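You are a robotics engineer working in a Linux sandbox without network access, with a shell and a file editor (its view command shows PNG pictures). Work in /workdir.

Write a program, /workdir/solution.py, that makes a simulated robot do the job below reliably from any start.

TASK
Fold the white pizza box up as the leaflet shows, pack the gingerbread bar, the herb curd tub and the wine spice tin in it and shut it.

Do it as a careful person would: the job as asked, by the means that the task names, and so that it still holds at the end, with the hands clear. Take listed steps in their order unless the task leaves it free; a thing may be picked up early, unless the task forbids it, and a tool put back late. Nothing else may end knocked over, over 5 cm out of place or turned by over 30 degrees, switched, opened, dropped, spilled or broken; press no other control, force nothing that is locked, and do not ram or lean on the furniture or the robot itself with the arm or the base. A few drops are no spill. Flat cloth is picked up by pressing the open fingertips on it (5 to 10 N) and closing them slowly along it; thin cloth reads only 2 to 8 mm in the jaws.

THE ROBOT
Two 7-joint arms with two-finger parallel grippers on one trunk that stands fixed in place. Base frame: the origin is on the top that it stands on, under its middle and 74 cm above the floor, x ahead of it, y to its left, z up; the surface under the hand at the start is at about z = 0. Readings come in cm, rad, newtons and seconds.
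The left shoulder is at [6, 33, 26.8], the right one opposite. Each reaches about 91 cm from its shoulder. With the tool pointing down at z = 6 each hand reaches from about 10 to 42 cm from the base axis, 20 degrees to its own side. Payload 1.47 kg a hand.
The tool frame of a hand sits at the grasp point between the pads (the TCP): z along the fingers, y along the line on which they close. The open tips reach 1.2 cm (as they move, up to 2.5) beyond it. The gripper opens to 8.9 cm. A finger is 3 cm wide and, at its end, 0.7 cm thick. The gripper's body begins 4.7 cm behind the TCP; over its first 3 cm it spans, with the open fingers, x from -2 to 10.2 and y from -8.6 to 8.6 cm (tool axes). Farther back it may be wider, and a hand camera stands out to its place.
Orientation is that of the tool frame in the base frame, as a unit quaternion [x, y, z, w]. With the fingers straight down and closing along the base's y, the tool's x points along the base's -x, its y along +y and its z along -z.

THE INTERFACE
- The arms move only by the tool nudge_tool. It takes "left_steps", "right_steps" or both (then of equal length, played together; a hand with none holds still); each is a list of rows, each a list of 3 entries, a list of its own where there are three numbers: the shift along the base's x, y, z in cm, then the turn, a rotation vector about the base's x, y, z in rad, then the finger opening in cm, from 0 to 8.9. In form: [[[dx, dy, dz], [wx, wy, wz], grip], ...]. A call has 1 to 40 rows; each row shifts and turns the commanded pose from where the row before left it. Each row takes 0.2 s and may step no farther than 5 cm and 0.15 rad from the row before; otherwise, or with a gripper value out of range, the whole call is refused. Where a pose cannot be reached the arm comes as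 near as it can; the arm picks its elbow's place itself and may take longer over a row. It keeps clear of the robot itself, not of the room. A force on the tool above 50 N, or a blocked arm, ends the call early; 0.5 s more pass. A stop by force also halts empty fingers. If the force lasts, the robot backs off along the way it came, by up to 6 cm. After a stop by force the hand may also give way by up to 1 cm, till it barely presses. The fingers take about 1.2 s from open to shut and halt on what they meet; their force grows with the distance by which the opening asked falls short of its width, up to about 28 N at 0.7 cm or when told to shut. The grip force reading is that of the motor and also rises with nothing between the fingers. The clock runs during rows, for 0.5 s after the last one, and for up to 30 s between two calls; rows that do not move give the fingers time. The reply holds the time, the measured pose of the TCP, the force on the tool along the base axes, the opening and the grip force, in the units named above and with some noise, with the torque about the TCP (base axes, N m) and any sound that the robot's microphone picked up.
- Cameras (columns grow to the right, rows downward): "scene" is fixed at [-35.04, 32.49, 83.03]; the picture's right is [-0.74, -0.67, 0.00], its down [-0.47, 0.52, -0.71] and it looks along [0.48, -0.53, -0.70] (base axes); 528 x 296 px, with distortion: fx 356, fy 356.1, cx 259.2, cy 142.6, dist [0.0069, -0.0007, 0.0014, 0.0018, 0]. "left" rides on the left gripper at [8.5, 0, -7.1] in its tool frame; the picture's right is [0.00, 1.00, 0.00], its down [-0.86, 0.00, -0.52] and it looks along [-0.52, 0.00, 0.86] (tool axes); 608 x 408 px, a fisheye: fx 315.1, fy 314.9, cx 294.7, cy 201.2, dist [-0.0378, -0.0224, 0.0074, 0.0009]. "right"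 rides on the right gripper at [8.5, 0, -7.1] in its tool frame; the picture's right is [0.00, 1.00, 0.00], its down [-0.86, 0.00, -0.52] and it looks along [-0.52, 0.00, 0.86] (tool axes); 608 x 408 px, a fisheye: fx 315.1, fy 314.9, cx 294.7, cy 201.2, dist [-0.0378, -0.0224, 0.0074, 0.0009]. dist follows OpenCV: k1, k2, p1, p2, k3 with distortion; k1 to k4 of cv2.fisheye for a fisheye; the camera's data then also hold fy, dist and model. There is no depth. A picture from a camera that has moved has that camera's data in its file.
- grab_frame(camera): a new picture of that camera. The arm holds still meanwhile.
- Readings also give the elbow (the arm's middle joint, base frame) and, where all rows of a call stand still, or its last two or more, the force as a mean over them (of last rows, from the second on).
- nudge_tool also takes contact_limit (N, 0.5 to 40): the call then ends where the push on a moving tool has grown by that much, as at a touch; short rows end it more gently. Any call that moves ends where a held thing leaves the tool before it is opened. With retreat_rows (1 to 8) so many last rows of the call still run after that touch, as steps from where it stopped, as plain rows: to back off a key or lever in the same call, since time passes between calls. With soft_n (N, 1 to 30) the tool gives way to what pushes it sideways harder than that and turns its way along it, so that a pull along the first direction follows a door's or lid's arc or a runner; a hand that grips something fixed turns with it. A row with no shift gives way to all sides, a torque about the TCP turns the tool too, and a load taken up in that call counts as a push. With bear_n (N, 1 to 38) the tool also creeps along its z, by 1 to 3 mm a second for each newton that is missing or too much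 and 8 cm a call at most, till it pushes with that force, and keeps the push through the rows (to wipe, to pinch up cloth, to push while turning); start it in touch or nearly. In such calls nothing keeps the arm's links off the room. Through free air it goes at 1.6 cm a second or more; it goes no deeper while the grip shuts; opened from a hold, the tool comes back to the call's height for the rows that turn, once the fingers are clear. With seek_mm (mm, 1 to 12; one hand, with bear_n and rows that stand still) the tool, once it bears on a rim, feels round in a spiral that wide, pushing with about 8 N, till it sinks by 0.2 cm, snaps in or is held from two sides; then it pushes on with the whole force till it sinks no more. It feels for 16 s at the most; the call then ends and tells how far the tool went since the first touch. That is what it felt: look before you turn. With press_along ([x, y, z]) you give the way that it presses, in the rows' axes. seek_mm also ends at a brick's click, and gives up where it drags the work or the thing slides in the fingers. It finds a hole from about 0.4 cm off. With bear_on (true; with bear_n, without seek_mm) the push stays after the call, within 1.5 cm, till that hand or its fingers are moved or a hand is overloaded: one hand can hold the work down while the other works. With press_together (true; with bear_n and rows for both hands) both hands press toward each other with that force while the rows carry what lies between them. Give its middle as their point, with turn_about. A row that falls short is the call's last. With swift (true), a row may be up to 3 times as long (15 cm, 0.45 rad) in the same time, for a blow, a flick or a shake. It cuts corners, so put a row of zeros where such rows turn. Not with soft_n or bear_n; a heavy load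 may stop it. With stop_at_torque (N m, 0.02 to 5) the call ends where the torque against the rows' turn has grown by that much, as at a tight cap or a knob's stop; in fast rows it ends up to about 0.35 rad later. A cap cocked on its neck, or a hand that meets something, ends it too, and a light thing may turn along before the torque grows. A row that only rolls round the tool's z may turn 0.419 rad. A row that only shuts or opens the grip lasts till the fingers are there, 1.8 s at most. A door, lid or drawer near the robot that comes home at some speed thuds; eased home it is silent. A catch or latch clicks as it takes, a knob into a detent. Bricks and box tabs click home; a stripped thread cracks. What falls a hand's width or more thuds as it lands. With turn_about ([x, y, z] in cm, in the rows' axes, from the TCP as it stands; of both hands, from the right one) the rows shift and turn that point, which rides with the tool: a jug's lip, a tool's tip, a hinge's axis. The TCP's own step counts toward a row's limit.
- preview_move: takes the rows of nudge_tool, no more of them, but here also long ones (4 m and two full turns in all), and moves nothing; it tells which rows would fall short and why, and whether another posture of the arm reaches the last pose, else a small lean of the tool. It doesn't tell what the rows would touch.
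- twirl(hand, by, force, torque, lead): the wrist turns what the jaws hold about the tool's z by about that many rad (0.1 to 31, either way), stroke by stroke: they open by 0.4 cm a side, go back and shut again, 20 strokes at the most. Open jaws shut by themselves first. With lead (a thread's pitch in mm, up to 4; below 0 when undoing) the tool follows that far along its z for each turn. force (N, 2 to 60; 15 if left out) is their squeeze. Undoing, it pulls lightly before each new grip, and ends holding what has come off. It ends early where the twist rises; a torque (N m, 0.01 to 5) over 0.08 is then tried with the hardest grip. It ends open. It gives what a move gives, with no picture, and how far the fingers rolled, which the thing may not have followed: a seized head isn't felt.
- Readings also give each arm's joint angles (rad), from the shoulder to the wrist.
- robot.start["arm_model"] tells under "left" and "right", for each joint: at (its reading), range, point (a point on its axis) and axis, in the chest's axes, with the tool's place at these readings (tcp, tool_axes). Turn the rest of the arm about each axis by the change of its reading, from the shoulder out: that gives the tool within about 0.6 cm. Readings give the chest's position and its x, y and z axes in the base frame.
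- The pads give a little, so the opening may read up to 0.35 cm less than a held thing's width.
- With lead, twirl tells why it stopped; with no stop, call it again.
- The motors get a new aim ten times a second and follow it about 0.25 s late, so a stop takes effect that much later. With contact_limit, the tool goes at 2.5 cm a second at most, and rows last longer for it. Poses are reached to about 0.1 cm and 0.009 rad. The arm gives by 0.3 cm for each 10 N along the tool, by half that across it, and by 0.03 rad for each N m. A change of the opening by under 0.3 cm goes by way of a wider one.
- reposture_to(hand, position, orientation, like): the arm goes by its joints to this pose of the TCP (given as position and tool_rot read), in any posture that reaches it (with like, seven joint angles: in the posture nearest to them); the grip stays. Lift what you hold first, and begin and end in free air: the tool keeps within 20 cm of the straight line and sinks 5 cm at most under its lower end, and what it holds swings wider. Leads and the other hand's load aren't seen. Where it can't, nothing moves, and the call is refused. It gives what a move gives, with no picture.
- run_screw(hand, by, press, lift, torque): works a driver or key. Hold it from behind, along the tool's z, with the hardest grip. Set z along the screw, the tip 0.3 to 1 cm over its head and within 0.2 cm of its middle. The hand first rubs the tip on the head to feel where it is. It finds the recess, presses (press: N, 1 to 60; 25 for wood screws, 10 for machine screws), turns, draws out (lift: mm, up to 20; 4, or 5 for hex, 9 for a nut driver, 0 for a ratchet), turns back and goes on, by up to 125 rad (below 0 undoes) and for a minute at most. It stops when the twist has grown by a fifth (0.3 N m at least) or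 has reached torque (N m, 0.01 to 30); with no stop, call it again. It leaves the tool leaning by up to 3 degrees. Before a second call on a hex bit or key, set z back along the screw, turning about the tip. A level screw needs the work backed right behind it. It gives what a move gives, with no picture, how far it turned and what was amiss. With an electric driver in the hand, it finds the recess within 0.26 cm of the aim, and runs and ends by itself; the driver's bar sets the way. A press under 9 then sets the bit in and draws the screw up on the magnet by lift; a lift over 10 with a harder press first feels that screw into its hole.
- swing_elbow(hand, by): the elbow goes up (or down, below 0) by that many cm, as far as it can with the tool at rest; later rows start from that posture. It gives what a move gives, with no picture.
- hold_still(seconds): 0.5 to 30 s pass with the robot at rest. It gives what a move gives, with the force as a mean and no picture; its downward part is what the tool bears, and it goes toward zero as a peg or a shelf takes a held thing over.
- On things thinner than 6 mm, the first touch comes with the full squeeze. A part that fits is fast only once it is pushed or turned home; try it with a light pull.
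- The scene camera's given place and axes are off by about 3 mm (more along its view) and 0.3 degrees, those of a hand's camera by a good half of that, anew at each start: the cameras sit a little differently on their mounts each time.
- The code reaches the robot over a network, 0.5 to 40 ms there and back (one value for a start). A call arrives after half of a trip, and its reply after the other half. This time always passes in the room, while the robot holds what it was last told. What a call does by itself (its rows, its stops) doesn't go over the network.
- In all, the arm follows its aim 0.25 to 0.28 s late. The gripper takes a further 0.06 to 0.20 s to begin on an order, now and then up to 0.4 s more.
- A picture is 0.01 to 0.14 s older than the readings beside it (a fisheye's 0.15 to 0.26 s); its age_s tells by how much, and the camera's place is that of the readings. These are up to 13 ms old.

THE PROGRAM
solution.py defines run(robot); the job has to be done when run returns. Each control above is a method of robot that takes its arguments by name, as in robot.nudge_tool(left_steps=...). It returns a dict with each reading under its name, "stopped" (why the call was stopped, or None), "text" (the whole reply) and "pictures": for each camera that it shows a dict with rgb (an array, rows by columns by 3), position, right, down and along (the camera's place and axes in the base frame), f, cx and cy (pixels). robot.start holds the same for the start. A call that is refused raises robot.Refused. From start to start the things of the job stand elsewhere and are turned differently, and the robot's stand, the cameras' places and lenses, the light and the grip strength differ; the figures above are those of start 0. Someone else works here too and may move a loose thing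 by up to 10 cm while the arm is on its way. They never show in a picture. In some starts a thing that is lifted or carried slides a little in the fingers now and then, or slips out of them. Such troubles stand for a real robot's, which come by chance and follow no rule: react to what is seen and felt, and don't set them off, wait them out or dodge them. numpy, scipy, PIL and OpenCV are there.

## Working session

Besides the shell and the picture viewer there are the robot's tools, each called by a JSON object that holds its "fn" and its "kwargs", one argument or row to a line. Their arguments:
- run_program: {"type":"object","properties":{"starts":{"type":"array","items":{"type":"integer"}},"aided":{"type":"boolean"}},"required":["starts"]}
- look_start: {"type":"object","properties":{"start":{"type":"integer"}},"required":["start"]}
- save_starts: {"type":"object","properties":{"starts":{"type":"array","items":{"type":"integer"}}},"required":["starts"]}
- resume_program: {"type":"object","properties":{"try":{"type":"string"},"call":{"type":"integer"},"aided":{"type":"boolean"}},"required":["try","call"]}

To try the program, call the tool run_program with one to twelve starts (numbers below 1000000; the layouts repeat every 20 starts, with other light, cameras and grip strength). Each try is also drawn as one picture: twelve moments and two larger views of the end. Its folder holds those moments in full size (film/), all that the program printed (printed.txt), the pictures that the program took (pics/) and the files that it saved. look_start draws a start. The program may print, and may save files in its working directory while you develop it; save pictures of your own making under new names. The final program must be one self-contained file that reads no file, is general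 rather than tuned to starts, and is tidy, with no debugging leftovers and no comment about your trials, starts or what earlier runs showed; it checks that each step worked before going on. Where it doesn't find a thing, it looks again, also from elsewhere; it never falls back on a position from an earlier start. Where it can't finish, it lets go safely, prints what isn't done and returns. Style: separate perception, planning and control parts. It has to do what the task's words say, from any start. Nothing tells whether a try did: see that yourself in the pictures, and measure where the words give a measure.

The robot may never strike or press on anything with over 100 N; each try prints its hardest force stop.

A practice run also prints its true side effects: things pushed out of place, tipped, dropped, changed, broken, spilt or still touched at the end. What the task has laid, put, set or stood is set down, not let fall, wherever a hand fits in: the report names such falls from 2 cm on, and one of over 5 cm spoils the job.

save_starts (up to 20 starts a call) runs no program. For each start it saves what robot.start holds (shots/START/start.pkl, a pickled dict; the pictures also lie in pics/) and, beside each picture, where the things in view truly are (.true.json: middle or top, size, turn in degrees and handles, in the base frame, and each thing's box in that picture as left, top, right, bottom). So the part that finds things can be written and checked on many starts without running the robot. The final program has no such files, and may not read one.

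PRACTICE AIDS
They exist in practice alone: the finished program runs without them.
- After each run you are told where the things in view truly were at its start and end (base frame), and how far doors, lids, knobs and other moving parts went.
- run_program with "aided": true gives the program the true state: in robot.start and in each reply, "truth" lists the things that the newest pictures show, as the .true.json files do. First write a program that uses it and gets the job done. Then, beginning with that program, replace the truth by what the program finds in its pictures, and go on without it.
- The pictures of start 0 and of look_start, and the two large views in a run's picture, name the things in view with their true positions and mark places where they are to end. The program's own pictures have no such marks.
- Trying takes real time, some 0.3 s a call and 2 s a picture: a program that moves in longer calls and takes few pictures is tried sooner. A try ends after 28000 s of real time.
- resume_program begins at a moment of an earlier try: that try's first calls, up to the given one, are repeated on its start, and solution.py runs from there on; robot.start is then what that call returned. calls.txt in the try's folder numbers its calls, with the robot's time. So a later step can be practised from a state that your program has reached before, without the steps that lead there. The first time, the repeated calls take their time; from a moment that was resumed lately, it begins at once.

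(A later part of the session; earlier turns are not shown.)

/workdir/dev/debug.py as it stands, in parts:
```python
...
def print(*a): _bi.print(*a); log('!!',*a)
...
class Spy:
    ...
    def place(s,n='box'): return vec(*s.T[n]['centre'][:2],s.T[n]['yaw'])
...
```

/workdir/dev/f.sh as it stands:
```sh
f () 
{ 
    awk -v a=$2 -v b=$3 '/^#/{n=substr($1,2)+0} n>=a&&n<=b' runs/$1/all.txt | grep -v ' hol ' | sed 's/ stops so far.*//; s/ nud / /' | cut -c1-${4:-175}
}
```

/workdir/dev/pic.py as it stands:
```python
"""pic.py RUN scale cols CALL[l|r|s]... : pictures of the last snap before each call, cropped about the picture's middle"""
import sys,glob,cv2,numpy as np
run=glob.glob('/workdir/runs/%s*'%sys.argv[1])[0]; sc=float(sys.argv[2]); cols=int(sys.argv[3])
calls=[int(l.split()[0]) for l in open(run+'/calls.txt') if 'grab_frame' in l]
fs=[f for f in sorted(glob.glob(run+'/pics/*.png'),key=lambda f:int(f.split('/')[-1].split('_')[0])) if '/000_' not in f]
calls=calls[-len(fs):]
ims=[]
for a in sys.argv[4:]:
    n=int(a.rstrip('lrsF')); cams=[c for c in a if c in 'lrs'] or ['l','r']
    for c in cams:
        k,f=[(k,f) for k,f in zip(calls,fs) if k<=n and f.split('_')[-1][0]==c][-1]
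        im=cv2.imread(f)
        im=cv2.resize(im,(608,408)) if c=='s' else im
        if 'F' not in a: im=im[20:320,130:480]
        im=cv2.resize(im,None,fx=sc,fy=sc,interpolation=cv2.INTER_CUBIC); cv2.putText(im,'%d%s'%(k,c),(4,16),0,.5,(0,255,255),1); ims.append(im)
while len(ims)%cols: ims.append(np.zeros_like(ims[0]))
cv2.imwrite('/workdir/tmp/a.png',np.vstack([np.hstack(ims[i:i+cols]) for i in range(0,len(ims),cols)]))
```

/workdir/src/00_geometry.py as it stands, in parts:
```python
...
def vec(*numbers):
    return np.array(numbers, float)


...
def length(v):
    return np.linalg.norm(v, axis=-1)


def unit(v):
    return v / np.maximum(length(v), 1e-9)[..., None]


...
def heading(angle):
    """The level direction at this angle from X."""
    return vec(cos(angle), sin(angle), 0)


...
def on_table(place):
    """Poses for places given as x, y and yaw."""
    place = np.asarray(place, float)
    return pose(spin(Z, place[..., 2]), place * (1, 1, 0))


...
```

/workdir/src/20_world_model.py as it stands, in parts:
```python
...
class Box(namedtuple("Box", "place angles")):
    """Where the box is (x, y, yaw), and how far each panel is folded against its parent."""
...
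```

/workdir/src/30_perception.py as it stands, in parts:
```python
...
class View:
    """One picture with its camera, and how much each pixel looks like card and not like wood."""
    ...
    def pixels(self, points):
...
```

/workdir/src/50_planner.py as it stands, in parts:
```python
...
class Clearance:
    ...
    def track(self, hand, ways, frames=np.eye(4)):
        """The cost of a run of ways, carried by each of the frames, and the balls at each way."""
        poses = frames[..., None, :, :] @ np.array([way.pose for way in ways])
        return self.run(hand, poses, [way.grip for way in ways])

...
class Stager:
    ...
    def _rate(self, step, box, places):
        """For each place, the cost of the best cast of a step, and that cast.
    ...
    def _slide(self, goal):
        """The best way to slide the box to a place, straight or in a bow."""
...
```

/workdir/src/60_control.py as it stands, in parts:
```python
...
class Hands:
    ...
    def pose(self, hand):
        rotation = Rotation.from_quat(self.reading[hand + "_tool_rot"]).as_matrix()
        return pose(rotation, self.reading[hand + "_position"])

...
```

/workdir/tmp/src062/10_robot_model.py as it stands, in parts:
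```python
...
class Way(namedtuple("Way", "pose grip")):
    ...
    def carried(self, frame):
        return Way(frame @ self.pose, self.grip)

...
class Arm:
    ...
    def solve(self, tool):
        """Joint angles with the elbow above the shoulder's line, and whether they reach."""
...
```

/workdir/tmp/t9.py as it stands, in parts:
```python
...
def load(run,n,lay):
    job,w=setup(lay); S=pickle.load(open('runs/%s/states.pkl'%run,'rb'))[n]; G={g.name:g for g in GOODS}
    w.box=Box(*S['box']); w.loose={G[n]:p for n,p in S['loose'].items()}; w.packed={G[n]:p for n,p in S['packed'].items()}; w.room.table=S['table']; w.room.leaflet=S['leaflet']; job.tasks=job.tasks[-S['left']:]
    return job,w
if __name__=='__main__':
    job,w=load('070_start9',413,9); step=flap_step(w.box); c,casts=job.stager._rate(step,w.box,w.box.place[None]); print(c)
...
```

```bash
cd /workdir && . dev/f.sh; f 072_start25 24 36 260; echo; f 072_start28 61 73 260; sed -n 1,262p src/60_control.py
```

```text
#24 72 L(-10.35 -12.55 7.02) w0.00 F(-0 -1 1) R(-9.82 4.95 7.06) w0.00 F(-0 -0 0) d(-0.7 1.2 4)  
#25 74 rep R(-4.52 17.20 34.59) w0.00 F(-0 -0 -0) q[ 0.5 -0.9 -0.   2.4  0.4  1.7 -2.6] d(-0.7 1.2 4)  
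#26 78 rep L(1.89 -6.55 34.53) w0.00 F(-0 1 0) q[ 0.6 -0.8  0.   2.4  0.4  1.6 -2.6] d(-0.7 1.2 4)  
>>>   saw [ 20.3   2.5 168.8] moved [ 0.3 -1.5  3.8]
#31 83 rep R(-2.24 10.14 0.51) w0.00 F(0 1 5) q[ 0.9  0.   0.1  2.7  0.2  0.7 -1.8] d(-0.2 -0.1 0) 
>>> STOP stopped (right hand): the force on the tool passed its limit at 50 N (the readings are from after the stop); t
>>> !! Could not lift the left side, as stopped (right hand): the force on the tool passed its limit at 50 N (the readings are from after the stop); the commanded pose is now the measured one.
#32 85 R(-3.44 8.93 7.24) w0.00 F(0 -1 -0) d(-0.2 -0.1 0) 
#33 86 rep L(-2.97 -6.72 34.03) w0.00 F(0 -0 1) q[ 0.5 -0.6 -0.   2.2  0.4  1.6 -2.7] d(-0.2 -0.1 0) 
#34 88 rep R(-6.75 12.42 33.56) w0.00 F(0 -1 -0) q[ 0.6 -0.6 -0.   2.2  0.3  1.7 -2.6] d(-0.2 -0.1 0) 
>>>   saw [ 20.3   2.6 168.8]
>>> NOT felt right
>>> == lift the left side t89

#61 146 rep L(-5.01 -16.03 8.22) w0.00 F(1 -1 0) q[ 1.1 -0.2  0.   2.7  0.   0.7 -2.1] d(-0.2 -0.0 0)  
#62 149 rep R(4.99 -4.00 16.29) w0.02 F(-1 -1 0) q[ 1.4 -0.8  0.   2.8  0.   1.1  1.6] d(-0.2 -0.0 0)  
#63 150 R(5.01 -3.97 8.28) w0.02 F(1 1 -1) d(-0.2 -0.0 0) LS=19 
#68 155 L(-5.09 -15.96 0.74) w0.00 F(0 -0 -0) R(5.04 -3.99 0.70) w0.02 F(0 1 -0) d(-0.2 -0.0 0) LS=19 
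#69 158 L(-5.05 -15.95 0.30) w0.00 F(0 2 2) R(5.05 -4.03 0.28) w0.02 F(-2 -0 5) d(-0.2 -0.0 0) LS=19 
#70 159 L(-5.76 -16.30 0.29) w0.00 F(0 -0 2) R(5.79 -5.58 0.31) w0.02 F(-0 0 1) d(-0.1 -0.6 -2) LS=19
>>> STOP stopped in row 4 (right hand): the force on the tool passed its limit at 50 N (the readings are from after the
>>> !! Could not fold up the left side, as stopped in row 4 (right hand): the force on the tool passed its limit at 50 N (the readings are from after the stop); the commanded pose is now the measured one.
#71 161 L(-5.82 -16.26 7.34) w0.00 F(-1 0 -2) d(-0.1 -0.6 -2) LS=19
#72 163 R(5.87 -5.50 7.20) w0.02 F(1 -1 -0) d(-0.1 -0.6 -2) LS=19
#73 165 R(5.88 -5.61 25.07) w0.02 F(-0 0 -0) d(-0.1 -0.6 -2) LS=19


# ======================================================================================
# Control
# ======================================================================================

GIVE = 0.07  # cm that an arm yields sideways for each newton


class Slipped(Trouble):
    """What a hand carried has left its fingers."""


class Hands:
    """Sends paths to the robot and keeps its latest readings and commanded poses."""

    ROWS_PER_CALL = 40

    def __init__(self, robot):
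        self.robot = robot
        self.reading = robot.start
        self.aim = {hand: Way(self.pose(hand), self.width(hand)) for hand in HANDS}
        self.carrying = None
        self.clicks = 0

    def pose(self, hand):
        rotation = Rotation.from_quat(self.reading[hand + "_tool_rot"]).as_matrix()
        return pose(rotation, self.reading[hand + "_position"])

    def joints(self, hand):
        return np.array(self.reading[hand + "_joint angles"])

    def force(self, hand):
        return np.array(self.reading[hand + "_ft_force"])

    def width(self, hand):
        return float(np.clip(self.reading[hand + "_width"], 0, 8.9))

    def arm(self, hand):
        return Arm(self.robot.start["arm_model"][hand], np.array(self.robot.start["chest position"]))

    def rest(self):
        """Waits until no picture can be older than the last move."""
        self.reading = self.robot.hold_still(seconds=0.5)

    def picture(self, camera):
        return self.robot.grab_frame(camera=camera)["pictures"][camera]

    def move(self, paths, step=3.0, settle=0, **options):
        """Leads one hand or both through lists of ways, in rows of at most step cm."""
        rows = self._rows(paths, step, settle)
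        for _ in range(4):
            rows = self._play(rows, options)
            if not rows:
                return
        raise Trouble("a move was stopped again and again")

    def touch(self, hand, way, force):
        """Goes toward a way until the hand meets something, and tells whether it did."""
        self._send(self._rows({hand: [way]}, 0.25, 0)[:self.ROWS_PER_CALL], contact_limit=force)
        return bool(self.reading["stopped"])

    def reposture(self, hand, joints, goal):
        """Takes a hand to a pose by its joints, and tells whether the robot could."""
        try:
            self.reading = self.robot.reposture_to(
                hand=hand, position=goal[:3, 3].tolist(), like=joints.tolist(),
                orientation=Rotation.from_matrix(goal[:3, :3]).as_quat().tolist())
        except self.robot.Refused:
            return False
        self._resync(HANDS if self.reading["stopped"] else [hand])
        if self.reading["stopped"]:
            raise Trouble(self.reading["stopped"])
        return True

    def _rows(self, paths, step, settle):
        """Cuts paths into rows, each a way for each hand, with the hands in step."""
        now, rows = {hand: self.aim[hand] for hand in paths}, []
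        for index in range(max(map(len, paths.values()))):
            goal = {hand: path[min(index, len(path) - 1)] for hand, path in paths.items()}
            gaps = [difference(now[hand].pose, goal[hand].pose) for hand in paths]
            count = int(max(max(length(d) / step, length(turn) / 0.12) for d, turn in gaps)) + 1
            poses = {hand: between(now[hand].pose, goal[hand].pose, count) for hand in paths}
            rows += [{hand: Way(poses[hand][k], goal[hand].grip) for hand in paths}
                     for k in range(count)]
            now = goal
        return rows + [now] * settle

    def _play(self, rows, options):
        """Plays rows, and returns those that are left after a harmless stop."""
        for first in range(0, len(rows), self.ROWS_PER_CALL):
            aims = dict(self.aim)
            self._send(rows[first:first + self.ROWS_PER_CALL], **options)
            stop = self.reading["stopped"]
            if not stop:
                continue
            if "held thing left" not in stop:
                raise Trouble(stop)
            if self.carrying and f"{self.carrying} hand" in stop:
                raise Slipped("the load slipped out of the fingers")
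            done = re.search(r"row (\d+)", self.reading["text"])
            rest = [{**aims, **row} for row in rows[first + (int(done[1]) - 1 if done else 0):]]
            return self._rows({hand: [way] for hand, way in rest[0].items()}, 0.5, 0) + rest[1:]
        return []

    def _send(self, rows, **options):
        steps = {}
        for hand in rows[0]:
            ways = [self.aim[hand]] + [row[hand] for row in rows]
            steps[hand + "_steps"] = [
                [part.tolist() for part in difference(a.pose, b.pose)] + [float(b.grip)]
                for a, b in zip(ways, ways[1:])]
        self.reading = self.robot.nudge_tool(**steps, **options)
        self.aim.update(rows[-1])
        self.clicks += self.reading["text"].count("click")
        short = "out of reach" in self.reading["text"] and not all(map(self._arrived, rows[0]))
        if self.reading["stopped"]:
            self._resync(HANDS)
        elif short or "bear_n" in options:
            self._resync(rows[0])
        if short:
            raise Trouble("an arm could not reach its pose")

    def _arrived(self, hand):
        offset, turn = difference(self.pose(hand), self.aim[hand].pose)
        return length(offset) < 0.5 and length(turn) < 0.05

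    def _resync(self, hands):
        for hand in hands:
            self.aim[hand] = Way(self.pose(hand), self.aim[hand].grip)


class Pilot:
    """Takes the hands through free air, one at a time."""

    HIGH = 30.0
    AHEAD = area_round(24, 0)

    def __init__(self, hands, router):
        self.hands, self.router, self.arms = hands, router, router.arms

    def balls(self, hand):
        return self.arms[hand].balls(self.hands.joints(hand), self.hands.width(hand))

    def posture(self, hand, way):
        return self.arms[hand].balls(self.arms[hand].solve(way.pose)[0], way.grip)

    def routes(self, hand, goal, obstacles):
        return self.router.routes(hand, self.hands.joints(hand), self.hands.aim[hand], goal, obstacles)

    def go(self, hand, goal, polite=True):
        """Goes to a way; if polite, the other hand is first sent off where it hinders."""
        offset, turn = difference(self.hands.aim[hand].pose, goal.pose)
        if length(offset) > 2.5 or length(turn) > 0.2:
            routes = self.routes(hand, goal, [self.balls(other(hand))])
            met = ball_gap(self.posture(hand, goal), self.balls(other(hand))) < 2
            if polite and (met or routes[0].cost > 4):
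                self.make_way(other(hand), self.routes(hand, goal, [])[0].balls)
                routes = self.routes(hand, goal, [self.balls(other(hand))])
            self._follow(hand, routes)
        self._straight(hand, goal)

    def go_both(self, goals):
        """Takes both hands to their goals, in the easier order."""
        def cost(first):
            second = other(first)
            met = penalty(ball_gap(self.posture(first, goals[first]), self.balls(second)), 2)
            return (min(met + self.routes(first, goals[first], [self.balls(second)])[0].cost, CLASH / 2)
                    + self.routes(second, goals[second], [self.posture(first, goals[first])])[0].cost)

        first = min(HANDS, key=cost)
        self.go(first, goals[first])
        self.go(other(first), goals[other(first)], False)

    def make_way(self, hand, needed):
        """Takes a hand out of the balls that the other arm needs, and keeps its eye on the box."""
        if ball_gap(self.balls(hand), needed) < 3:
            box = self.router.world.box
            self.go(hand, self.viewpoint(hand, self.AHEAD if box is None else box.corners,
                                         [needed, self.balls(other(hand))]), False)

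    def make_way_for(self, hand, ways):
        self.make_way(other(hand), merged(self.router.clearance.track(hand, ways)[1]))

    def viewpoint(self, hand, *sight):
        return self.router.viewpoint(hand, self.hands.joints(hand), *sight)

    def overlook(self, points):
        """Both hands go where they see some points from their own sides."""
        first = "left" if points[:, 1].mean() < 0 else "right"
        goal = self.viewpoint(first, points, [])
        eye = apply(goal.pose, np.array([CAMERA_MOUNT]))
        self.go_both({first: goal, other(first): self.viewpoint(other(first), points, [self.posture(first, goal)], eye)})

    def raise_hands(self):
        aims = self.hands.aim
        self.hands.move({hand: [aims[hand].at_height(max(aims[hand].pose[2, 3], self.HIGH + 3)).opened(0)]
                         for hand in HANDS})

    def _follow(self, hand, routes):
        for route in routes:
            if route.cost > 2 * CLASH:
                break
            self._straight(hand, route.lift)
            poses = [self.arms[hand].links(joints)[1] for joints in route.postures[:-1]] + [route.drop.pose]
            if self.hands.reposture(hand, route.postures[0], poses[0]):
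                if len(poses) == 1 or self.hands.reposture(hand, route.postures[1], poses[1]):
                    return
                break
        raise Trouble(f"there is no free way for the {hand} hand")

    def _straight(self, hand, goal):
        aim = self.hands.aim[hand]
        offset, turn = difference(aim.pose, goal.pose)
        if length(offset) > 0.2 or length(turn) > 0.02:
            self.hands.move({hand: [goal]})
        elif abs(aim.grip - goal.grip) > 0.1:
            self.hands.move({hand: [aim.opened(goal.grip)]})

    def let_go(self):
        """Frees both hands from whatever they touch, and draws them back along their fingers."""
        for hand in HANDS:
            way = Way(self.hands.pose(hand), self.hands.aim[hand].grip)
            if way.pose[2, 3] > self.HIGH:
                continue
            with suppress(Trouble):
                if self.hands.width(hand) > way.grip + 0.15:
                    way = way.opened(min(self.hands.width(hand) + 2, 8.9))
                    self.hands.move({hand: [way]}, settle=4)
                self.hands.move({hand: [way.backed(7)]}, step=1)


class Work:
    """The actions on the box. Each begins and ends with the hands hovering at their motions.

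    An action raises Trouble where it cannot go on, and tells whether the result felt right.
    """

    def __init__(self, hands, world):
        self.hands, self.world = hands, world

    def move(self, paths, step=3.0, settle=0, **options):
        frame = self.world.box.frame
        self.hands.move({hand: [way.carried(frame) for way in path] for hand, path in paths.items()},
                        step, settle, **options)

    def force(self, hand):
        return self.hands.force(hand) @ self.world.box.frame[:3, :3]

    def way(self, hand):
        return self.hands.aim[hand].carried(np.linalg.inv(self.world.box.frame))

    def approach(self, hand, way):
        self.move({hand: [way]}, step=0.5, contact_limit=10)

    def withdraw(self, *roles):
        self.move({hand: [motion.keys[0].opened(self.hands.aim[hand].grip)] for hand, motion in roles}, step=1.5)

    def hold(self, hand, press, force, brace=0 * Z):
        """Presses the card down; braced, the fingers lean against a push that is to come."""
        self.approach(hand, press.contact.shifted(0.5 * Z))
        inward = apply(np.linalg.inv(self.world.box.frame), self.hands.arm(hand).shoulder[None])[0]
```

```bash
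cd /workdir && sed -n '25,33p' runs/072_start25/calls.txt | cut -c1-420; echo; sed -n '62p;70,71p' runs/072_start28/calls.txt | cut -c1-600; sed -n 1,140p src/10_robot_model.py
```

```text
25 73.8 s reposture_to
26 77.8 s reposture_to
27 78.8 s hold_still
28 78.8 s grab_frame
29 78.9 s grab_frame
30 78.9 s grab_frame
31 83.2 s reposture_to
32 85.3 s nudge_tool
33 86.5 s reposture_to

62 148.8 s reposture_to
70 158.7 s nudge_tool
71 160.7 s nudge_tool


# ======================================================================================
# Models: the robot
# ======================================================================================

class Way(namedtuple("Way", "pose grip")):
    """A pose of the tool with a finger opening."""

    def carried(self, frame):
        return Way(frame @ self.pose, self.grip)

    def shifted(self, offset):
        return self.carried(shift(offset))

    def backed(self, distance):
        return self.shifted(-distance * self.pose[:3, 2])

    def at_height(self, height):
        return self.shifted((height - self.pose[2, 3]) * Z)

    def opened(self, grip):
        return Way(self.pose, grip)


PAD_HALF_WIDTH = 1.5
FINGER_THICKNESS = 0.7
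CAMERA_MOUNT = (8.5, 0, -7.1)


def finger_length(grip):
    """How far the fingertips reach beyond the TCP at this opening."""
    return float(np.interp(grip, (0, 2, 4, 6, 7.5, 8.9), (2.44, 2.52, 2.43, 2.1, 1.72, 1.23)))


def tip_at(point, rotation, grip=0.0, across=0.0, along=0.0):
    """The way that puts a point of the fingertips, given in tool x and y, on a point."""
    return Way(pose(rotation, point - rotation @ (across, along, finger_length(grip))), grip)


def viewing(eye, target, top):
    """The way that puts the hand camera at eye, with a target a little above its picture's middle."""
    along = unit(target - eye)
    top = unit(top - along * (top @ along))
    rotation = pointing(cos(18) * along + sin(18) * top, top)
    return Way(pose(rotation, eye - rotation @ CAMERA_MOUNT), 0.0)


def in_picture(tool, points):
    """For each point, whether it is in the hand camera's picture and clear of the fingers."""
    x, y, z = np.moveaxis(apply(np.linalg.inv(tool), points) - CAMERA_MOUNT, -1, 0)
    return (np.abs(np.degrees(np.arctan2(x, z)) + 17) < 20) & (np.abs(y) < 1.1 * np.hypot(x, z))


def hand_balls(grip):
    """Centres (tool frame) and radii of balls that fill the hand, for one opening or a list."""
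    if np.ndim(grip):
        return np.array([hand_balls(each)[0] for each in grip]), hand_balls(0)[1]
    gap, tip = grip / 2, finger_length(grip)
    paired = [(-0.9, gap + 0.35, tip - 0.55, 0.6), (0.9, gap + 0.35, tip - 0.55, 0.6),
              (0, gap + 0.3, -0.4, 1.5), (0, 2.0 + 0.8 * gap, -2.6, 1.3),
              (0, 4.1 + 0.74 * gap, -4.3, 1.3), (0.5, 2.2, -7.8, 3.2), (0.5, 2.0, -12.5, 3.5)]
    single = [(0, 0, -18, 4.2), (0, 0, -23.5, 4.4), (0, -4.3, -17, 1.4), (-4.2, 0, -10, 2.3),
              (8.9, 0, -8.3, 2.4), (5.5, 0, -10.5, 1.8)]
    balls = np.array([(x, s * y, z, r) for x, y, z, r in paired for s in SIGNS] + single)
    return balls[:, :3], balls[:, 3]


class Arm:
    """The kinematics of one arm, for arrays of poses or of joint angles."""

    UPPER = vec(5.25, 0, 29.3)
    FOREARM = vec(-7.75, 0, 34.25)
    WRIST_OFFSET = 7.6
    TOOL_LENGTH = 24.68
    TOOL_AT_ZERO = np.diag([-1.0, -1.0, 1.0])
    RADII = vec(4.8, 4.0, 4.0, 5.0, 5.0, 5.5, 6.0, 6.0, 6.5, 6.5, 7.0)
    BEHIND_FINGERS, BEFORE_ELBOW, WRIST = slice(6, None), slice(26), 23

    def __init__(self, model, chest):
        self.shoulder = chest + model["point"][0]
        self.sense = np.sign(model["axis"][0][2])

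    def solve(self, tool):
        """Joint angles with the elbow above the shoulder's line, and whether they reach."""
        z = tool[..., :3, 2]
        flange = tool[..., :3, 3] - self.TOOL_LENGTH * z - self.shoulder
        upper, fore = length(self.UPPER), length(self.FOREARM)
        upper_skew = np.arctan2(self.UPPER[0], self.UPPER[2])
        fore_skew = np.arctan2(-self.FOREARM[0], self.FOREARM[2])
        wrist = flange - self.WRIST_OFFSET * unit(flange * (1, 1, 0))
        for _ in range(6):
            reach = np.hypot(wrist[..., 0], wrist[..., 1])
            cosine = (length(wrist) ** 2 - upper ** 2 - fore ** 2) / (2 * upper * fore)
            bend = np.arccos(np.clip(cosine, -1, 1))
            q2 = (np.arctan2(reach, wrist[..., 2]) - upper_skew
                  - np.arctan2(fore * np.sin(bend), upper + fore * np.cos(bend)))
            q4 = bend + upper_skew + fore_skew
            azimuth = np.arctan2(wrist[..., 1], wrist[..., 0])
            axis = np.stack([np.sin(q2 + q4) * np.cos(azimuth), np.sin(q2 + q4) * np.sin(azimuth),
                             np.cos(q2 + q4)], -1)
            last = wrist
            wrist = flange - self.WRIST_OFFSET * unit(axis - z * (axis * z).sum(-1)[..., None])
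        forearm = spin(Z, np.degrees(azimuth)) @ spin(Y, np.degrees(q2 + q4))
        m = np.swapaxes(forearm, -1, -2) @ tool[..., :3, :3] @ self.TOOL_AT_ZERO
        q5 = np.arctan2(m[..., 1, 2], m[..., 0, 2])
        q6 = np.arccos(np.clip(m[..., 2, 2], -1, 1))
        q7 = np.arctan2(m[..., 2, 1], -m[..., 2, 0])
        s = self.sense
        joints = np.stack([s * azimuth, q2, 0 * q2, q4, s * q5, q6, s * q7], -1)
        return joints, (np.abs(cosine) < 0.97) & (length(wrist - last) < 0.5)

    def links(self, joints):
        """The centres of the balls that fill the arm, and the tool's pose."""
        q = np.degrees(joints)
        roll = self.sense * Z
        upper = spin(roll, q[..., 0]) @ spin(Y, q[..., 1]) @ spin(roll, q[..., 2])
        fore = upper @ spin(Y, q[..., 3])
        hand = fore @ spin(roll, q[..., 4]) @ spin(Y, q[..., 5])
        elbow = self.shoulder + upper @ self.UPPER
        wrist = elbow + fore @ self.FOREARM
        flange = wrist - self.WRIST_OFFSET * hand[..., 0]
        bulge = 6 * self.sense * Y
        centres = [flange, wrist - hand @ bulge - fore @ (8 * Z), wrist - hand @ bulge, wrist,
                   wrist - fore @ (14 * Z), wrist - fore @ (24 * Z),
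                   elbow + fore @ (vec(-7, 0, 4) - 0.7 * bulge), elbow - upper @ bulge, elbow,
                   self.shoulder + upper @ (17 * Z), self.shoulder + upper @ (bulge + 2 * Z)]
        tool = pose(hand @ spin(roll, q[..., 6]) @ self.TOOL_AT_ZERO,
                    flange + self.TOOL_LENGTH * hand[..., 2])
        return np.stack(centres, -2), tool

    def balls(self, joints, grip):
        """Centres and radii of the balls of the hand and the arm, from the fingers to the shoulder."""
        centres, tool = self.links(joints)
        hand, radii = hand_balls(grip)
        return np.concatenate([apply(tool, hand), centres], -2), np.r_[radii, self.RADII]
```

```bash
cd /workdir && grep -E "^#(26|31) " runs/072_start25/all.txt | cut -c1-400; ls runs/072_start25 runs/072_start25/film; sed -n 1,110p src/50_planner.py; grep -n "class Room" -A62 src/20_world_model.py
```

```text
#26 78 rep L(1.89 -6.55 34.53) w0.00 F(-0 1 0) q[ 0.6 -0.8  0.   2.4  0.4  1.6 -2.6] d(-0.7 1.2 4)  
#31 83 rep R(-2.24 10.14 0.51) w0.00 F(0 1 5) q[ 0.9  0.   0.1  2.7  0.2  0.7 -1.8] d(-0.2 -0.1 0)  stops so far: 1, the hardest at 50 N stopped (right hand): the force on the tool passed its limit at 50 N (the readings are from after the stop); the 
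runs/072_start25:
all.txt
calls.txt
data.pkl
film
film.png
log.txt
pics
printed.txt
solution.py
states.pkl

runs/072_start25/film:
00_0s.png
01_157s.png
02_421s.png
03_595s.png
04_840s.png
05_951s.png
06_1014s.png
07_1111s.png
08_1187s.png
09_1241s.png
10_1299s.png
11_1320s.png


# ======================================================================================
# Planning: where the box is to lie, which hand does what, and how the hands get there
# ======================================================================================

CLASH = 20.0


def penalty(gap, wanted):
    """The cost of a gap that is narrower than wanted; one that closes costs a CLASH more."""
    return 5 * np.maximum(wanted - gap, 0) ** 2 + CLASH * (gap < 0.1)


def beyond(value, soft, hard):
    """The cost of a value that passes a soft limit on its way to a hard one."""
    share = (value - soft) / (hard - soft)
    return 3 * np.maximum(share, 0) ** 2 + CLASH * (share > 1)


def ball_gap(first, second):
    """The least gap between two sets of balls, each given as centres and radii."""
    (a, a_radii), (b, b_radii) = first, second
    square = ((a * a).sum(-1)[..., :, None] + (b * b).sum(-1)[..., None, :]
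              - 2 * a @ np.swapaxes(b, -1, -2))
    return (np.sqrt(np.abs(square)) - np.add.outer(a_radii, b_radii)).min((-1, -2))


def hidden(eye, points, balls):
    """For each point, whether one of the balls is in the way from an eye (1 x 3) to it."""
    centres, radii = balls
    along = unit(points - eye) @ np.swapaxes(centres - eye, -1, -2)
    return ((along > 0) & ((length(centres - eye) ** 2 - radii ** 2)[..., None, :] < along ** 2)).any(-1)


def merged(balls):
    """One set of balls from the sets of several moments."""
    centres, radii = balls
    return centres.reshape(*centres.shape[:-3], -1, 3), np.tile(radii, centres.shape[-3])


def swept(ways):
    """The balls that a hand fills at any of these ways."""
    centres, radii = hand_balls([way.grip for way in ways])
    return merged((apply(np.array([way.pose for way in ways]), centres), radii))


class Clearance:
    """Rates postures of the arms and places of the box: 0 is easy, and CLASH or more won't do."""

    def __init__(self, world, arms):
        self.world, self.arms = world, arms
        self.mishaps = {hand: [] for hand in HANDS}

    @staticmethod
    def strain(joints):
        """The cost of joints near their limits, and of a wrist that is nearly straight."""
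        _, _, _, elbow, roll, pitch, turn = np.moveaxis(np.abs(joints), -1, 0)
        return (beyond(elbow, 2.72, 3.08) + beyond(roll, 1.7, 2.4) + beyond(turn, 2.6, 2.95)
                + beyond(pitch, 0.58, 0.2) + beyond(pitch, 2.1, 2.6))

    def in_room(self, hand, balls):
        """The cost of an arm's balls against the room and the robot's own stand."""
        (centres, radii), room = balls, self.world.room

        def gap(distance, part=slice(None)):
            return (distance(centres[..., part, :]) - radii[part]).min(-1)

        return (beyond(length((centres[..., Arm.WRIST, :] - self.arms[hand].shoulder)[..., :2]), 14, 9)
                + penalty(gap(room.leaflet_gap), 2) + penalty(gap(room.wall_gap), 2)
                + penalty(gap(room.mast_gap), 1.5) + penalty(gap(room.pedestal_gap, Arm.BEFORE_ELBOW), 2.2)
                + penalty(gap(lambda points: points[..., 2], Arm.BEHIND_FINGERS), 1))

    def track(self, hand, ways, frames=np.eye(4)):
        """The cost of a run of ways, carried by each of the frames, and the balls at each way."""
        poses = frames[..., None, :, :] @ np.array([way.pose for way in ways])
        return self.run(hand, poses, [way.grip for way in ways])

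    def run(self, hand, poses, grips):
        """The cost of going through a run of poses, and the balls at each of them.

        Poses near one at which the hand has had a mishap cost more.
        """
        joints, reached = self.arms[hand].solve(poses)
        balls = self.arms[hand].balls(joints, grips)
        cost = self.strain(joints) + self.in_room(hand, balls) + 3 * CLASH * ~reached
        for mishap in self.mishaps[hand]:
            cost += 3 * (length(((poses - mishap) * (10, 10, 10, 1)).reshape(*cost.shape, 16)) < 5)
        jump = np.abs(np.diff(joints, axis=-2)).max((-1, -2), initial=0)
        return cost.max(-1) + CLASH * (jump > 2.6), balls

    def box_gap(self, balls):
        (centres, radii), box = balls, self.world.box
        if box is None:
            return np.full(centres.shape[:-2], np.inf)
        return (box.gap(apply(np.linalg.inv(box.frame), centres)) - radii).min(-1)

    def among_things(self, balls, but=None):
        """The cost of balls against the box and the loose goods, leaving out one of these."""
        return penalty(self.box_gap(balls), 1) + sum(
            penalty(ball_gap(balls, good_balls(*each)), 0.8) for each in self.world.goods(but))

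    def within_box(self, motion, shapes):
        """The cost of a motion against the panels that it is not meant to touch."""
        centres, radii = balls = swept(motion.keys)
        gaps = [(shape.gap(centres, motion.touches) - radii).min() for shape in shapes]
        if isinstance(motion, Press):
            gaps += [ball_gap(balls, good_balls(*each)) for each in self.world.packed.items()]
        return penalty(min(gaps) + 0.4, 0.9)

198:class Room:
199-    """The table with the walls behind it and to its right, the leaflet and the robot's stand."""
200-
201-    LEAFLET_HALF_WIDTH = 21.0
202-    LEAFLET_PROFILE = ((3.85, 26.5), (-9.65, 0), (9.65, 0))
203-
204-    def __init__(self, shoulders):
205-        self.shoulders = shoulders
206-        self.table = None
207-        self.leaflet = None
208-
209-    def on_top(self, points, margin=0.0):
210-        low, high = self.table
211-        return ((points[..., :2] > low + margin) & (points[..., :2] < high - margin)).all(-1)
212-
213-    @classmethod
214-    def leaflet_sheets(cls, place):
215-        """The corners of the leaflet's printed face and of the foot that it stands on."""
216-        edges = [[(s * cls.LEAFLET_HALF_WIDTH, y, z) for s in SIGNS] for y, z in cls.LEAFLET_PROFILE]
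217-        return [apply(on_table(place), np.array(a + b)) for a, b in zip(edges, edges[1:])]
218-
219-    def leaflet_gap(self, points):
220-        """The distance from the leaflet; until that is found, from wherever it may stand."""
221-        (ridge, top), (front, _), (rear, _) = self.LEAFLET_PROFILE
222-        above = points[..., 2] - top
223-        if self.leaflet is None:
224-            return np.maximum(above, self.table[1][0] / 3 - points[..., 0])
225-        local = apply(np.linalg.inv(on_table(self.leaflet)), points)
226-        face = (local - front * Y) @ unit(vec(0, -top, ridge - front))
227-        across = np.maximum(np.maximum(face, above), local[..., 1] - rear)
228-        beside = np.abs(local[..., 0]) - self.LEAFLET_HALF_WIDTH
229-        return np.where((across > 0) & (beside > 0), np.hypot(across, beside),
230-                        np.maximum(across, beside))
231-
232-    def wall_gap(self, points):
233-        low, high = self.table
234-        return np.minimum(high[0] - points[..., 0], points[..., 1] - low[1])
235-
236-    @staticmethod
237-    def mast_gap(points):
238-        bracket = length(points - np.clip(points, (-13, -2.3, 7), (5.6, 2.3, 11.5)))
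239-        return np.minimum(bracket, np.minimum(cylinder_gap(points, (0, 0), 4.8, 7),
240-                                              cylinder_gap(points, (0, 0), 2.2, 150)))
241-
242-    def pedestal_gap(self, points):
243-        return np.minimum(*(cylinder_gap(points, shoulder, 6.5, shoulder[2] + 5)
244-                            for shoulder in self.shoulders))
245-
246-    def stand_balls(self):
247-        """Centres and radii of balls that cover the mast and the pedestals of the arms."""
248-        balls = [(0, 0, z, 5.8) for z in (1, 5)] + [(x, 0, 9.5, 3.6) for x in range(-12, 4, 3)]
249-        balls += [(0, 0, z, 2.8) for z in range(12, 90, 3)]
250-        balls += [(x, y, z, 7.4) for x, y, _ in self.shoulders for z in range(0, 32, 5)]
251-        return np.array(balls)[:, :3], np.array(balls)[:, 3]
252-
253-
254-class World:
255-    """All that is known of the things.
256-
257-    The places of loose goods are in the base frame, and those of packed goods in the box frame.
258-    """
259-
260-    def __init__(self, room):
```

```bash
cd /workdir && cat > tmp/t10.py <<'E'
src=open('tmp/t9.py').read(); exec(src[:src.index("if __name__")])
job,w=load('072_start25',13,5); w.box=Box(vec(20.3,2.5,168.8),w.box.angles)
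step=job.tasks[0].next_step(w.box); c,casts=job.stager._rate(step,w.box,w.box.place[None]); print(c)
for h,m in casts[0]:
    g=m.keys[0].carried(w.box.frame); print(h,type(m).__name__,m.keys[0].pose[:3,3].round(1),m.keys[0].pose[:3,2].round(2),job.router.arms[h].solve(g.pose)[0].round(2))
E
python3 tmp/t10.py; grep -E "^#(3[89]|4[0-6]) " runs/072_start25/all.txt | cut -c1-200; grep -n "def fmt\|tip\|def hand_text" dev/debug.py | head; cat runs/072_start25/printed.txt | head -5 | cut -c1-300
```

```text
maxrss MB 80.51171875
[1.2]
left Peel [-11.9  -4.5  10.6] [ 0.1  0.  -1. ] [ 0.8 -0.  -0.   2.4  0.1  0.8  2.1]
right Press [ 6.2 -3.6 10.7] [-0.3  0.  -0.9] [ 1.5  0.   0.   2.4 -0.4  0.8 -1.1]
#39 93 rep R(3.57 22.09 6.07) w0.00 F(1 -0 -0) q[ 1.1 -0.3  0.   2.8  0.   1.2 -2.2] d(-0.2 -0.0 0)  stops so far: 1, the hardest at 50 N
#40 95 rep R(5.47 -3.64 8.36) w0.00 F(-0 0 0) q[ 1.3  0.   0.1  2.4 -0.4  0.8 -1.1] d(-0.2 -0.0 0)  stops so far: 1, the hardest at 50 N
#41 101 rep L(-11.61 -4.48 8.11) w0.00 F(-0 0 -0) q[ 0.7 -0.   0.1  2.4  0.1  0.8  2.1] d(-0.2 -0.0 0)  stops so far: 1, the hardest at 50 N
#42 103 nud L(-11.62 -4.48 8.20) w4.52 F(-0 -0 -0) d(-0.2 -0.0 0)  stops so far: 1, the hardest at 50 N
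#43 104 hol d(-0.2 -0.0 0)  stops so far: 1, the hardest at 50 N
Could not lift the left side, as stopped (right hand): the force on the tool passed its limit at 50 N (the readings are from after the stop); the commanded pose is now the measured one.
Could not pack the wine spice tin, as the wine spice tin has been moved.
```

```bash
cd /workdir && cat > tmp/t10.py <<'E'
src=open('tmp/t9.py').read(); exec(src[:src.index("if __name__")])
job,w=load('072_start28',60,8); print(w.box.place)
sl=job.stager._slide(vec(12,-12,165)); print(sl.cost, sl.places.round(1))
for h,m in sl.cast:
    print(h,type(m).__name__,m.contact.pose[:3,3].round(1),m.contact.pose[:3,:3].round(2).tolist())
    for pl in sl.places:
        c,(cen,r)=job.stager.clearance.track(h,[m.contact],on_table(pl)); cen=cen[0]
        o=[]
        for nm,fn in (('mast',w.room.mast_gap),('ped',w.room.pedestal_gap),('leaf',w.room.leaflet_gap)):
            g=(fn(cen)-r)[:26 if nm=='ped' else 99]; o.append((nm,round(g.min(),1),int(g.argmin()),cen[g.argmin()].round(1).tolist()))
        print(round(float(c),1),o)
E
python3 tmp/t10.py; python3 dev/pic.py 072_start28 1.3 2 67sF 67lF; ls runs/072_start28/film | head -3
```

```text
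maxrss MB 80.74609375
[ 13.2 -13.3 172.5]
3.923315595923068 [[ 13.2 -13.3 172.5]
 [ 13.1 -13.2 171.9]
 [ 13.  -13.1 171.2]
 [ 12.9 -13.  170.6]
 [ 12.8 -12.9 170. ]
 [ 12.7 -12.8 169.4]
 [ 12.6 -12.6 168.8]
 [ 12.5 -12.5 168.1]
 [ 12.4 -12.4 167.5]
 [ 12.3 -12.3 166.9]
 [ 12.2 -12.2 166.2]
 [ 12.1 -12.1 165.6]
 [ 12.  -12.  165. ]]
left Press [ -5.  -16.    2.7] [[1.0, 0.0, 0.0], [0.0, -1.0, 0.0], [0.0, 0.0, -1.0]]
0.7 [('mast', np.float64(3.5), 18, [11.4, 3.1, 11.0]), ('ped', np.float64(11.9), 24, [14.8, 13.8, 40.3]), ('leaf', np.float64(11.2), 0, [21.1, 1.4, 0.8])]
0.7 [('mast', np.float64(3.6), 18, [11.5, 3.2, 11.0]), ('ped', np.float64(11.9), 24, [14.8, 13.8, 40.3]), ('leaf', np.float64(11.2), 0, [21.2, 1.5, 0.8])]
0.7 [('mast', np.float64(3.7), 18, [11.6, 3.3, 11.0]), ('ped', np.float64(11.9), 24, [14.9, 13.8, 40.3]), ('leaf', np.float64(11.1), 0, [21.2, 1.5, 0.9])]
0.7 [('mast', np.float64(3.8), 18, [11.7, 3.4, 11.0]), ('ped', np.float64(11.9), 24, [14.9, 13.8, 40.3]), ('leaf', np.float64(11.1), 0, [21.3, 1.5, 0.8])]
0.7 [('mast', np.float64(3.9), 18, [11.7, 3.6, 11.0]), ('ped', np.float64(11.9), 24, [15.0, 13.8, 40.3]), ('leaf', np.float64(11.0), 0, [21.3, 1.5, 0.8])]
0.7 [('mast', np.float64(4.0), 18, [11.8, 3.7, 11.0]), ('ped', np.float64(11.9), 24, [15.0, 13.9, 40.3]), ('leaf', np.float64(11.0), 0, [21.4, 1.5, 0.8])]
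0.7 [('mast', np.float64(4.1), 18, [11.9, 3.8, 11.0]), ('ped', np.float64(11.9), 24, [15.0, 13.9, 40.3]), ('leaf', np.float64(11.0), 0, [21.4, 1.5, 0.8])]
0.7 [('mast', np.float64(4.2), 18, [12.0, 3.9, 11.0]), ('ped', np.float64(11.9), 24, [15.1, 13.9, 40.3]), ('leaf', np.float64(10.9), 0, [21.5, 1.6, 0.8])]
0.7 [('mast', np.float64(4.3), 18, [12.1, 4.0, 11.0]), ('ped', np.float64(12.0), 24, [15.1, 13.9, 40.3]), ('leaf', np.float64(10.9), 0, [21.5, 1.6, 0.8])]
0.7 [('mast', np.float64(4.4), 18, [12.1, 4.1, 11.0]), ('ped', np.float64(12.0), 24, [15.2, 13.9, 40.3]), ('leaf', np.float64(10.8), 0, [21.6, 1.6, 0.8])]
0.7 [('mast', np.float64(4.5), 18, [12.2, 4.3, 11.0]), ('ped', np.float64(12.0), 24, [15.2, 13.9, 40.3]), ('leaf', np.float64(10.8), 0, [21.7, 1.6, 0.9])]
0.7 [('mast', np.float64(4.6), 18, [12.3, 4.4, 11.0]), ('ped', np.float64(12.0), 24, [15.2, 13.9, 40.3]), ('leaf', np.float64(10.8), 0, [21.7, 1.6, 0.8])]
0.7 [('mast', np.float64(4.7), 18, [12.4, 4.5, 11.0]), ('ped', np.float64(12.0), 24, [15.3, 13.9, 40.3]), ('leaf', np.float64(10.7), 0, [21.7, 1.6, 0.8])]
right Press [ 5.  -4.   2.7] [[-1.0, 0.0, 0.0], [0.0, 1.0, 0.0], [0.0, 0.0, -1.0]]
3.2 [('mast', np.float64(2.6), 10, [9.5, -6.6, 10.5]), ('ped', np.float64(5.1), 24, [7.3, -21.3, 40.4]), ('leaf', np.float64(15.8), 18, [17.6, -9.8, 11.0])]
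3.2 [('mast', np.float64(2.5), 10, [9.5, -6.4, 10.5]), ('ped', np.float64(5.2), 24, [7.3, -21.2, 40.5]), ('leaf', np.float64(15.8), 18, [17.5, -9.8, 11.0])]
3.1 [('mast', np.float64(2.4), 10, [9.5, -6.3, 10.5]), ('ped', np.float64(5.3), 24, [7.3, -21.0, 40.5]), ('leaf', np.float64(15.9), 18, [17.5, -9.7, 11.0])]
3.1 [('mast', np.float64(2.2), 10, [9.5, -6.1, 10.5]), ('ped', np.float64(5.4), 24, [7.3, -20.8, 40.5]), ('leaf', np.float64(16.0), 18, [17.4, -9.7, 11.0])]
3.0 [('mast', np.float64(2.1), 10, [9.4, -6.0, 10.5]), ('ped', np.float64(5.5), 24, [7.3, -20.7, 40.5]), ('leaf', np.float64(16.0), 18, [17.3, -9.6, 11.0])]
2.9 [('mast', np.float64(2.0), 10, [9.4, -5.8, 10.5]), ('ped', np.float64(5.5), 24, [7.3, -20.5, 40.5]), ('leaf', np.float64(16.1), 18, [17.3, -9.5, 11.0])]
2.9 [('mast', np.float64(1.9), 10, [9.4, -5.7, 10.5]), ('ped', np.float64(5.6), 24, [7.2, -20.4, 40.5]), ('leaf', np.float64(16.1), 18, [17.2, -9.5, 11.0])]
2.8 [('mast', np.float64(1.8), 10, [9.4, -5.5, 10.5]), ('ped', np.float64(5.7), 24, [7.2, -20.2, 40.5]), ('leaf', np.float64(16.2), 18, [17.1, -9.4, 11.0])]
2.7 [('mast', np.float64(1.7), 10, [9.3, -5.4, 10.5]), ('ped', np.float64(5.8), 24, [7.2, -20.1, 40.5]), ('leaf', np.float64(16.3), 18, [17.1, -9.4, 11.0])]
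2.7 [('mast', np.float64(1.6), 10, [9.3, -5.3, 10.5]), ('ped', np.float64(5.9), 24, [7.2, -19.9, 40.5]), ('leaf', np.float64(16.3), 18, [17.0, -9.3, 11.0])]
2.6 [('mast', np.float64(1.5), 10, [9.3, -5.1, 10.5]), ('ped', np.float64(6.0), 24, [7.2, -19.7, 40.5]), ('leaf', np.float64(16.4), 18, [16.9, -9.3, 11.0])]
2.7 [('mast', np.float64(1.4), 10, [9.3, -5.0, 10.5]), ('ped', np.float64(6.1), 24, [7.2, -19.6, 40.5]), ('leaf', np.float64(16.4), 18, [16.9, -9.2, 11.0])]
2.8 [('mast', np.float64(1.3), 10, [9.3, -4.8, 10.5]), ('ped', np.float64(6.2), 24, [7.1, -19.4, 40.5]), ('leaf', np.float64(16.5), 18, [16.8, -9.1, 11.0])]
00_0s.png
01_229s.png
02_476s.png
```

```bash
cd /workdir && python3 - <<'E'
import pickle,numpy as np
np.set_printoptions(precision=2,suppress=True,linewidth=200)
d=pickle.load(open('runs/072_start28/data.pkl','rb')); print(type(d), len(d), list(d)[:5] if isinstance(d,dict) else d[0].keys() if isinstance(d[0],dict) else type(d[0]))
E
sed -n 1,75p dev/debug.py | cut -c1-220
```

```text
<class 'list'> 74 dict_keys(['kind', 'n', 'cams', 'joints', 'box', 'loose', 'packed', 'table', 'leaflet', 'truth', 'fresh', 'outcomes', 'doubts'])


# ---------------------------------------------------------------- DEBUG TAIL
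import pickle as _pk, time as _time, builtins as _bi, traceback as _tb, base64 as _b64
np.set_printoptions(precision=1,suppress=True,linewidth=220)
_log=open('log.txt','w'); _all=open('all.txt','w'); _states={}
def log(*a):
    _bi.print('#%d'%SPY.n,*a,file=_log,flush=True); _bi.print('>>>',*a,file=_all,flush=True)
def print(*a): _bi.print(*a); log('!!',*a)
def _ab(n): return ''.join(w[0] for w in n.split()).upper()+('d' if n=='lid' else '')
class Spy:
    def __init__(s,robot):
        s.r=robot; s.n=N0; s.T={}; s.fresh=[]; s.start=dict(robot.start); s.Refused=robot.Refused; s.job=None; s.grabs=0; s.still=set(); s.note(robot.start)
    def note(s,r):
        if 'truth' in r:
            s.fresh=[]
            for t in r['truth']:
                n=t['name'].replace('white pizza box ','').replace('white pizza box','box').replace('lid wing','wing').replace('lid flap','flap')
                s.T[n]=t; s.fresh.append(n)
    def angles(s): return ' '.join('%s=%.0f'%(_ab(n),s.T[n]['now']) for n in PANELS if n in s.fresh and abs(s.T[n].get('now',0))>.9)
    def place(s,n='box'): return vec(*s.T[n]['centre'][:2],s.T[n]['yaw'])
    def __getattr__(s,name):
        def call(**k):
            try: r=getattr(s.r,name)(**k)
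            except s.Refused as e:
                s.n+=COUNT_REFUSED; log('REFUSED',name,str(e)[:160]); raise
            s.n+=1; o=''
            if name=='grab_frame': s.grabs+=1; r['pictures'][k['camera']]['grab']=s.grabs
            elif name!='hold_still': s.still=set()
            s.note(r); s.still|=set(s.fresh)
            if name!='grab_frame':
                box=s.job.world.box; F=box.frame if box is not None else np.eye(4)
                for h in HANDS:
                    if h+'_steps' in k or k.get('hand')==h or length(np.array(r[h+'_ft_force']))>3:
                        P=np.linalg.inv(F)@pose(Rotation.from_quat(r[h+'_tool_rot']).as_matrix(),r[h+'_position']); w=r[h+'_width']
                        o+=' %s(%.2f %.2f %.2f) w%.2f F(%.0f %.0f %.0f)'%(h[0].upper(),*(P[:3,3]+P[:3,2]*finger_length(w)),w,*(np.array(r[h+'_ft_force'])@F[:3,:3]))
                        if name=='reposture_to': o+=' q'+str(np.array(r[h+'_joint angles']))
                extra=[l for l in r['text'].split('\n') if not re.match(r'(left|right|time_s|chest)[_ :]',l)]
                if 'box' in s.T and box is not None:
                    d=s.place()-box.place; o+=' d(%.1f %.1f %.0f)'%(*(d@F[:3,:3])[:2],wrap(d[2]))
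                _bi.print('#%d %.0f %s%s'%(s.n,r['time_s'],name[:3],o),s.angles() if name=='nudge_tool' else '',' '.join(extra)[:150],file=_all,flush=True)
                if r['stopped'] and 'contact_limit' not in k: log('STOP',str(r['stopped'])[:110])
            return r
        return call
def _wrap(cls,name):
    def deco(f):
        old=getattr(cls,name); setattr(cls,name,lambda self,*a,**k:f(old,self,*a,**k))
    return deco
def _snapshot(job):
    w=job.world
    _states[SPY.n]=dict(box=tuple(w.box),loose={g.name:p for g,p in w.loose.items()},packed={g.name:p for g,p in w.packed.items()},table=w.room.table,leaflet=w.room.leaflet,
        left=len(job.tasks),start={k:SPY.start[k] for k in('arm_model','chest position')})
    _pk.dump(_states,open('states.pkl','wb'))
class _Enough(BaseException): pass
@_wrap(Job,'attempt')
def _(old,self,step,later):
    _snapshot(self)
    if UNTIL and UNTIL in step.name: raise _Enough
    log('==',step.name,'t%.0f'%self.hands.reading['time_s']); r=old(self,step,later)
    if not r: log('NOT felt right')
    return r
@_wrap(Job,'pack')
def _(old,self,good):
    _snapshot(self)
    if UNTIL=='pack': raise _Enough
    log('== pack',good.name); old(self,good); log('  at',self.world.packed[good])
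@_wrap(Stager,'plan')
def _(old,self,step,later,may,*a):
    p=old(self,step,later,may,*a)
    d=lambda cast:' '.join(h[0].upper()+':'+type(m).__name__ for h,m in cast)
    if p.slide: log('  slide',d(p.slide.cast),'to',p.slide.places[-1],'c%.1f+%.1f'%(p.slide.cost,p.cost-p.slide.cost),[g.name for g in p.in_the_way] or '')
    elif p.cost>4 or p.in_the_way or VERBOSE: log('  cast',d(p.cast),'c%.1f'%p.cost,[g.name for g in p.in_the_way] or '')
    return p
@_wrap(Work,'take')
def _(old,self,good,c):
```

View /workdir/tmp/a.png

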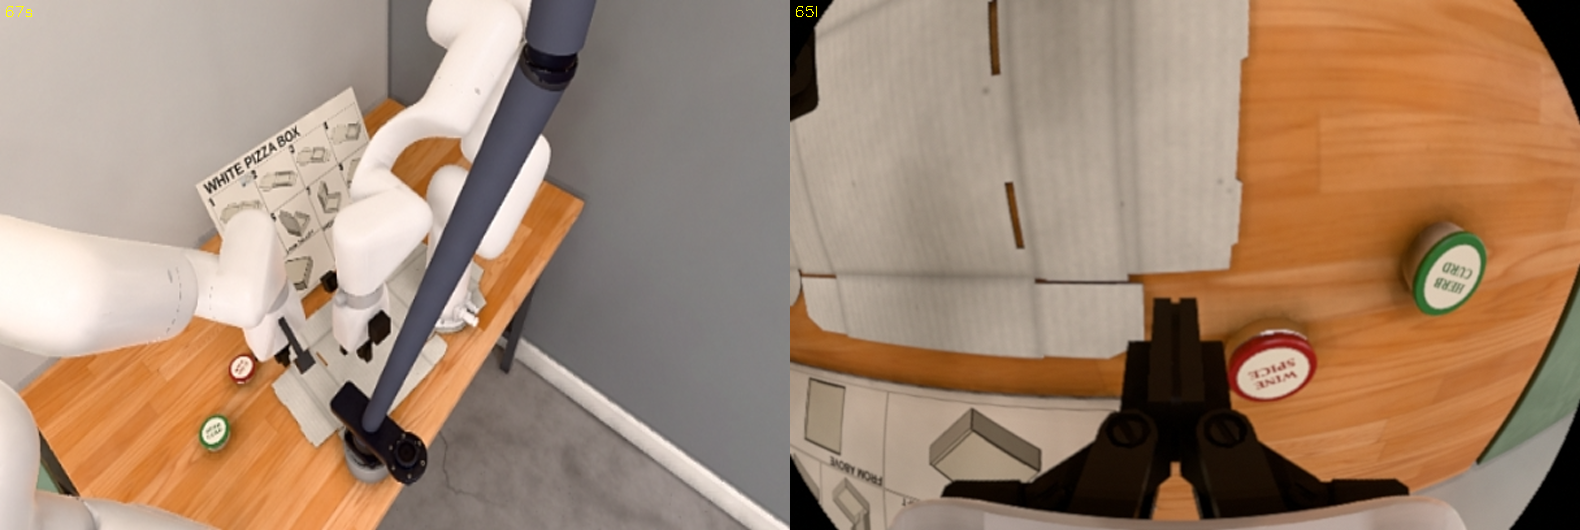

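```bash
cd /workdir && cat > tmp/t11.py <<'E'
src=open('tmp/t9.py').read(); exec(src[:src.index("if __name__")])
import json,glob
def view(f):
    j=json.load(open(f.replace('.png','.json'))); im=cv2.imread(f)
    j['rgb']=im[...,::-1]; j.setdefault('model','pinhole'); return View(j,(np.zeros((0,3)),np.zeros(0))),im
ims=[]
import sys
fs=sorted(glob.glob('runs/072_start28/pics/*.png'))
cands=[]
for f in fs:
    if 'scene' in f: continue
    j=json.load(open(f.replace('.png','.json')))
    e=np.array(j['position']); d=unit(vec(0,0,9)-e)@np.array(j['along'])
    if d>0.8: cands.append((length(e-vec(0,0,9)),f,e.round()))
cands.sort(key=lambda c:c[0]); print(cands[:8])
for f in [c[1] for c in cands[:1]+cands[2:3]+cands[6:7]]+['runs/072_start28/pics/000_scene.png']:
    v,im=view(f); s=4; c=v.pixels(vec(0,0,9)[None])[0]; R=110 if 'scene' not in f else 55; s=440/(2*R)
    M=np.float32([[s,0,-s*(c[0]-R)],[0,s,-s*(c[1]-R)]]); im=cv2.warpAffine(cv2.convertScaleAbs(im,alpha=1.6,beta=10),M,(440,440),flags=cv2.INTER_CUBIC)
    def line(P):
        p=(v.pixels(np.array(P,float))-c+R)*s; cv2.polylines(im,[np.int32(p)],False,(0,255,0),1)
    for z in (7,11.5): line([(-13,-2.3,z),(5.6,-2.3,z),(5.6,2.3,z),(-13,2.3,z)])
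    for r,z in ((4.8,0),(4.8,7),(2.2,12),(2.2,20),(2.2,30)): line([r*heading(a)+z*Z for a in range(0,361,15)])
    ims.append(im)
cv2.imwrite('tmp/a.png',np.hstack(ims))
E
python3 tmp/t11.py
```

```text
maxrss MB 81.01171875
[(np.float64(37.81200338516858), 'runs/072_start28/pics/033_left.png', array([11.,  5., 45.])), (np.float64(42.26018693758938), 'runs/072_start28/pics/532_left.png', array([21.,  7., 45.])), (np.float64(42.81709238143104), 'runs/072_start28/pics/269_right.png', array([22., -6., 45.])), (np.float64(42.9522618729212), 'runs/072_start28/pics/242_right.png', array([23., -6., 45.])), (np.float64(45.068686468544875), 'runs/072_start28/pics/485_left.png', array([25., 10., 45.])), (np.float64(45.068686468544875), 'runs/072_start28/pics/491_left.png', array([25., 10., 45.])), (np.float64(45.56687941915707), 'runs/072_start28/pics/460_right.png', array([ 33., -30.,  17.])), (np.float64(46.98167515106289), 'runs/072_start28/pics/486_right.png', array([ 20., -22.,  45.]))]
```

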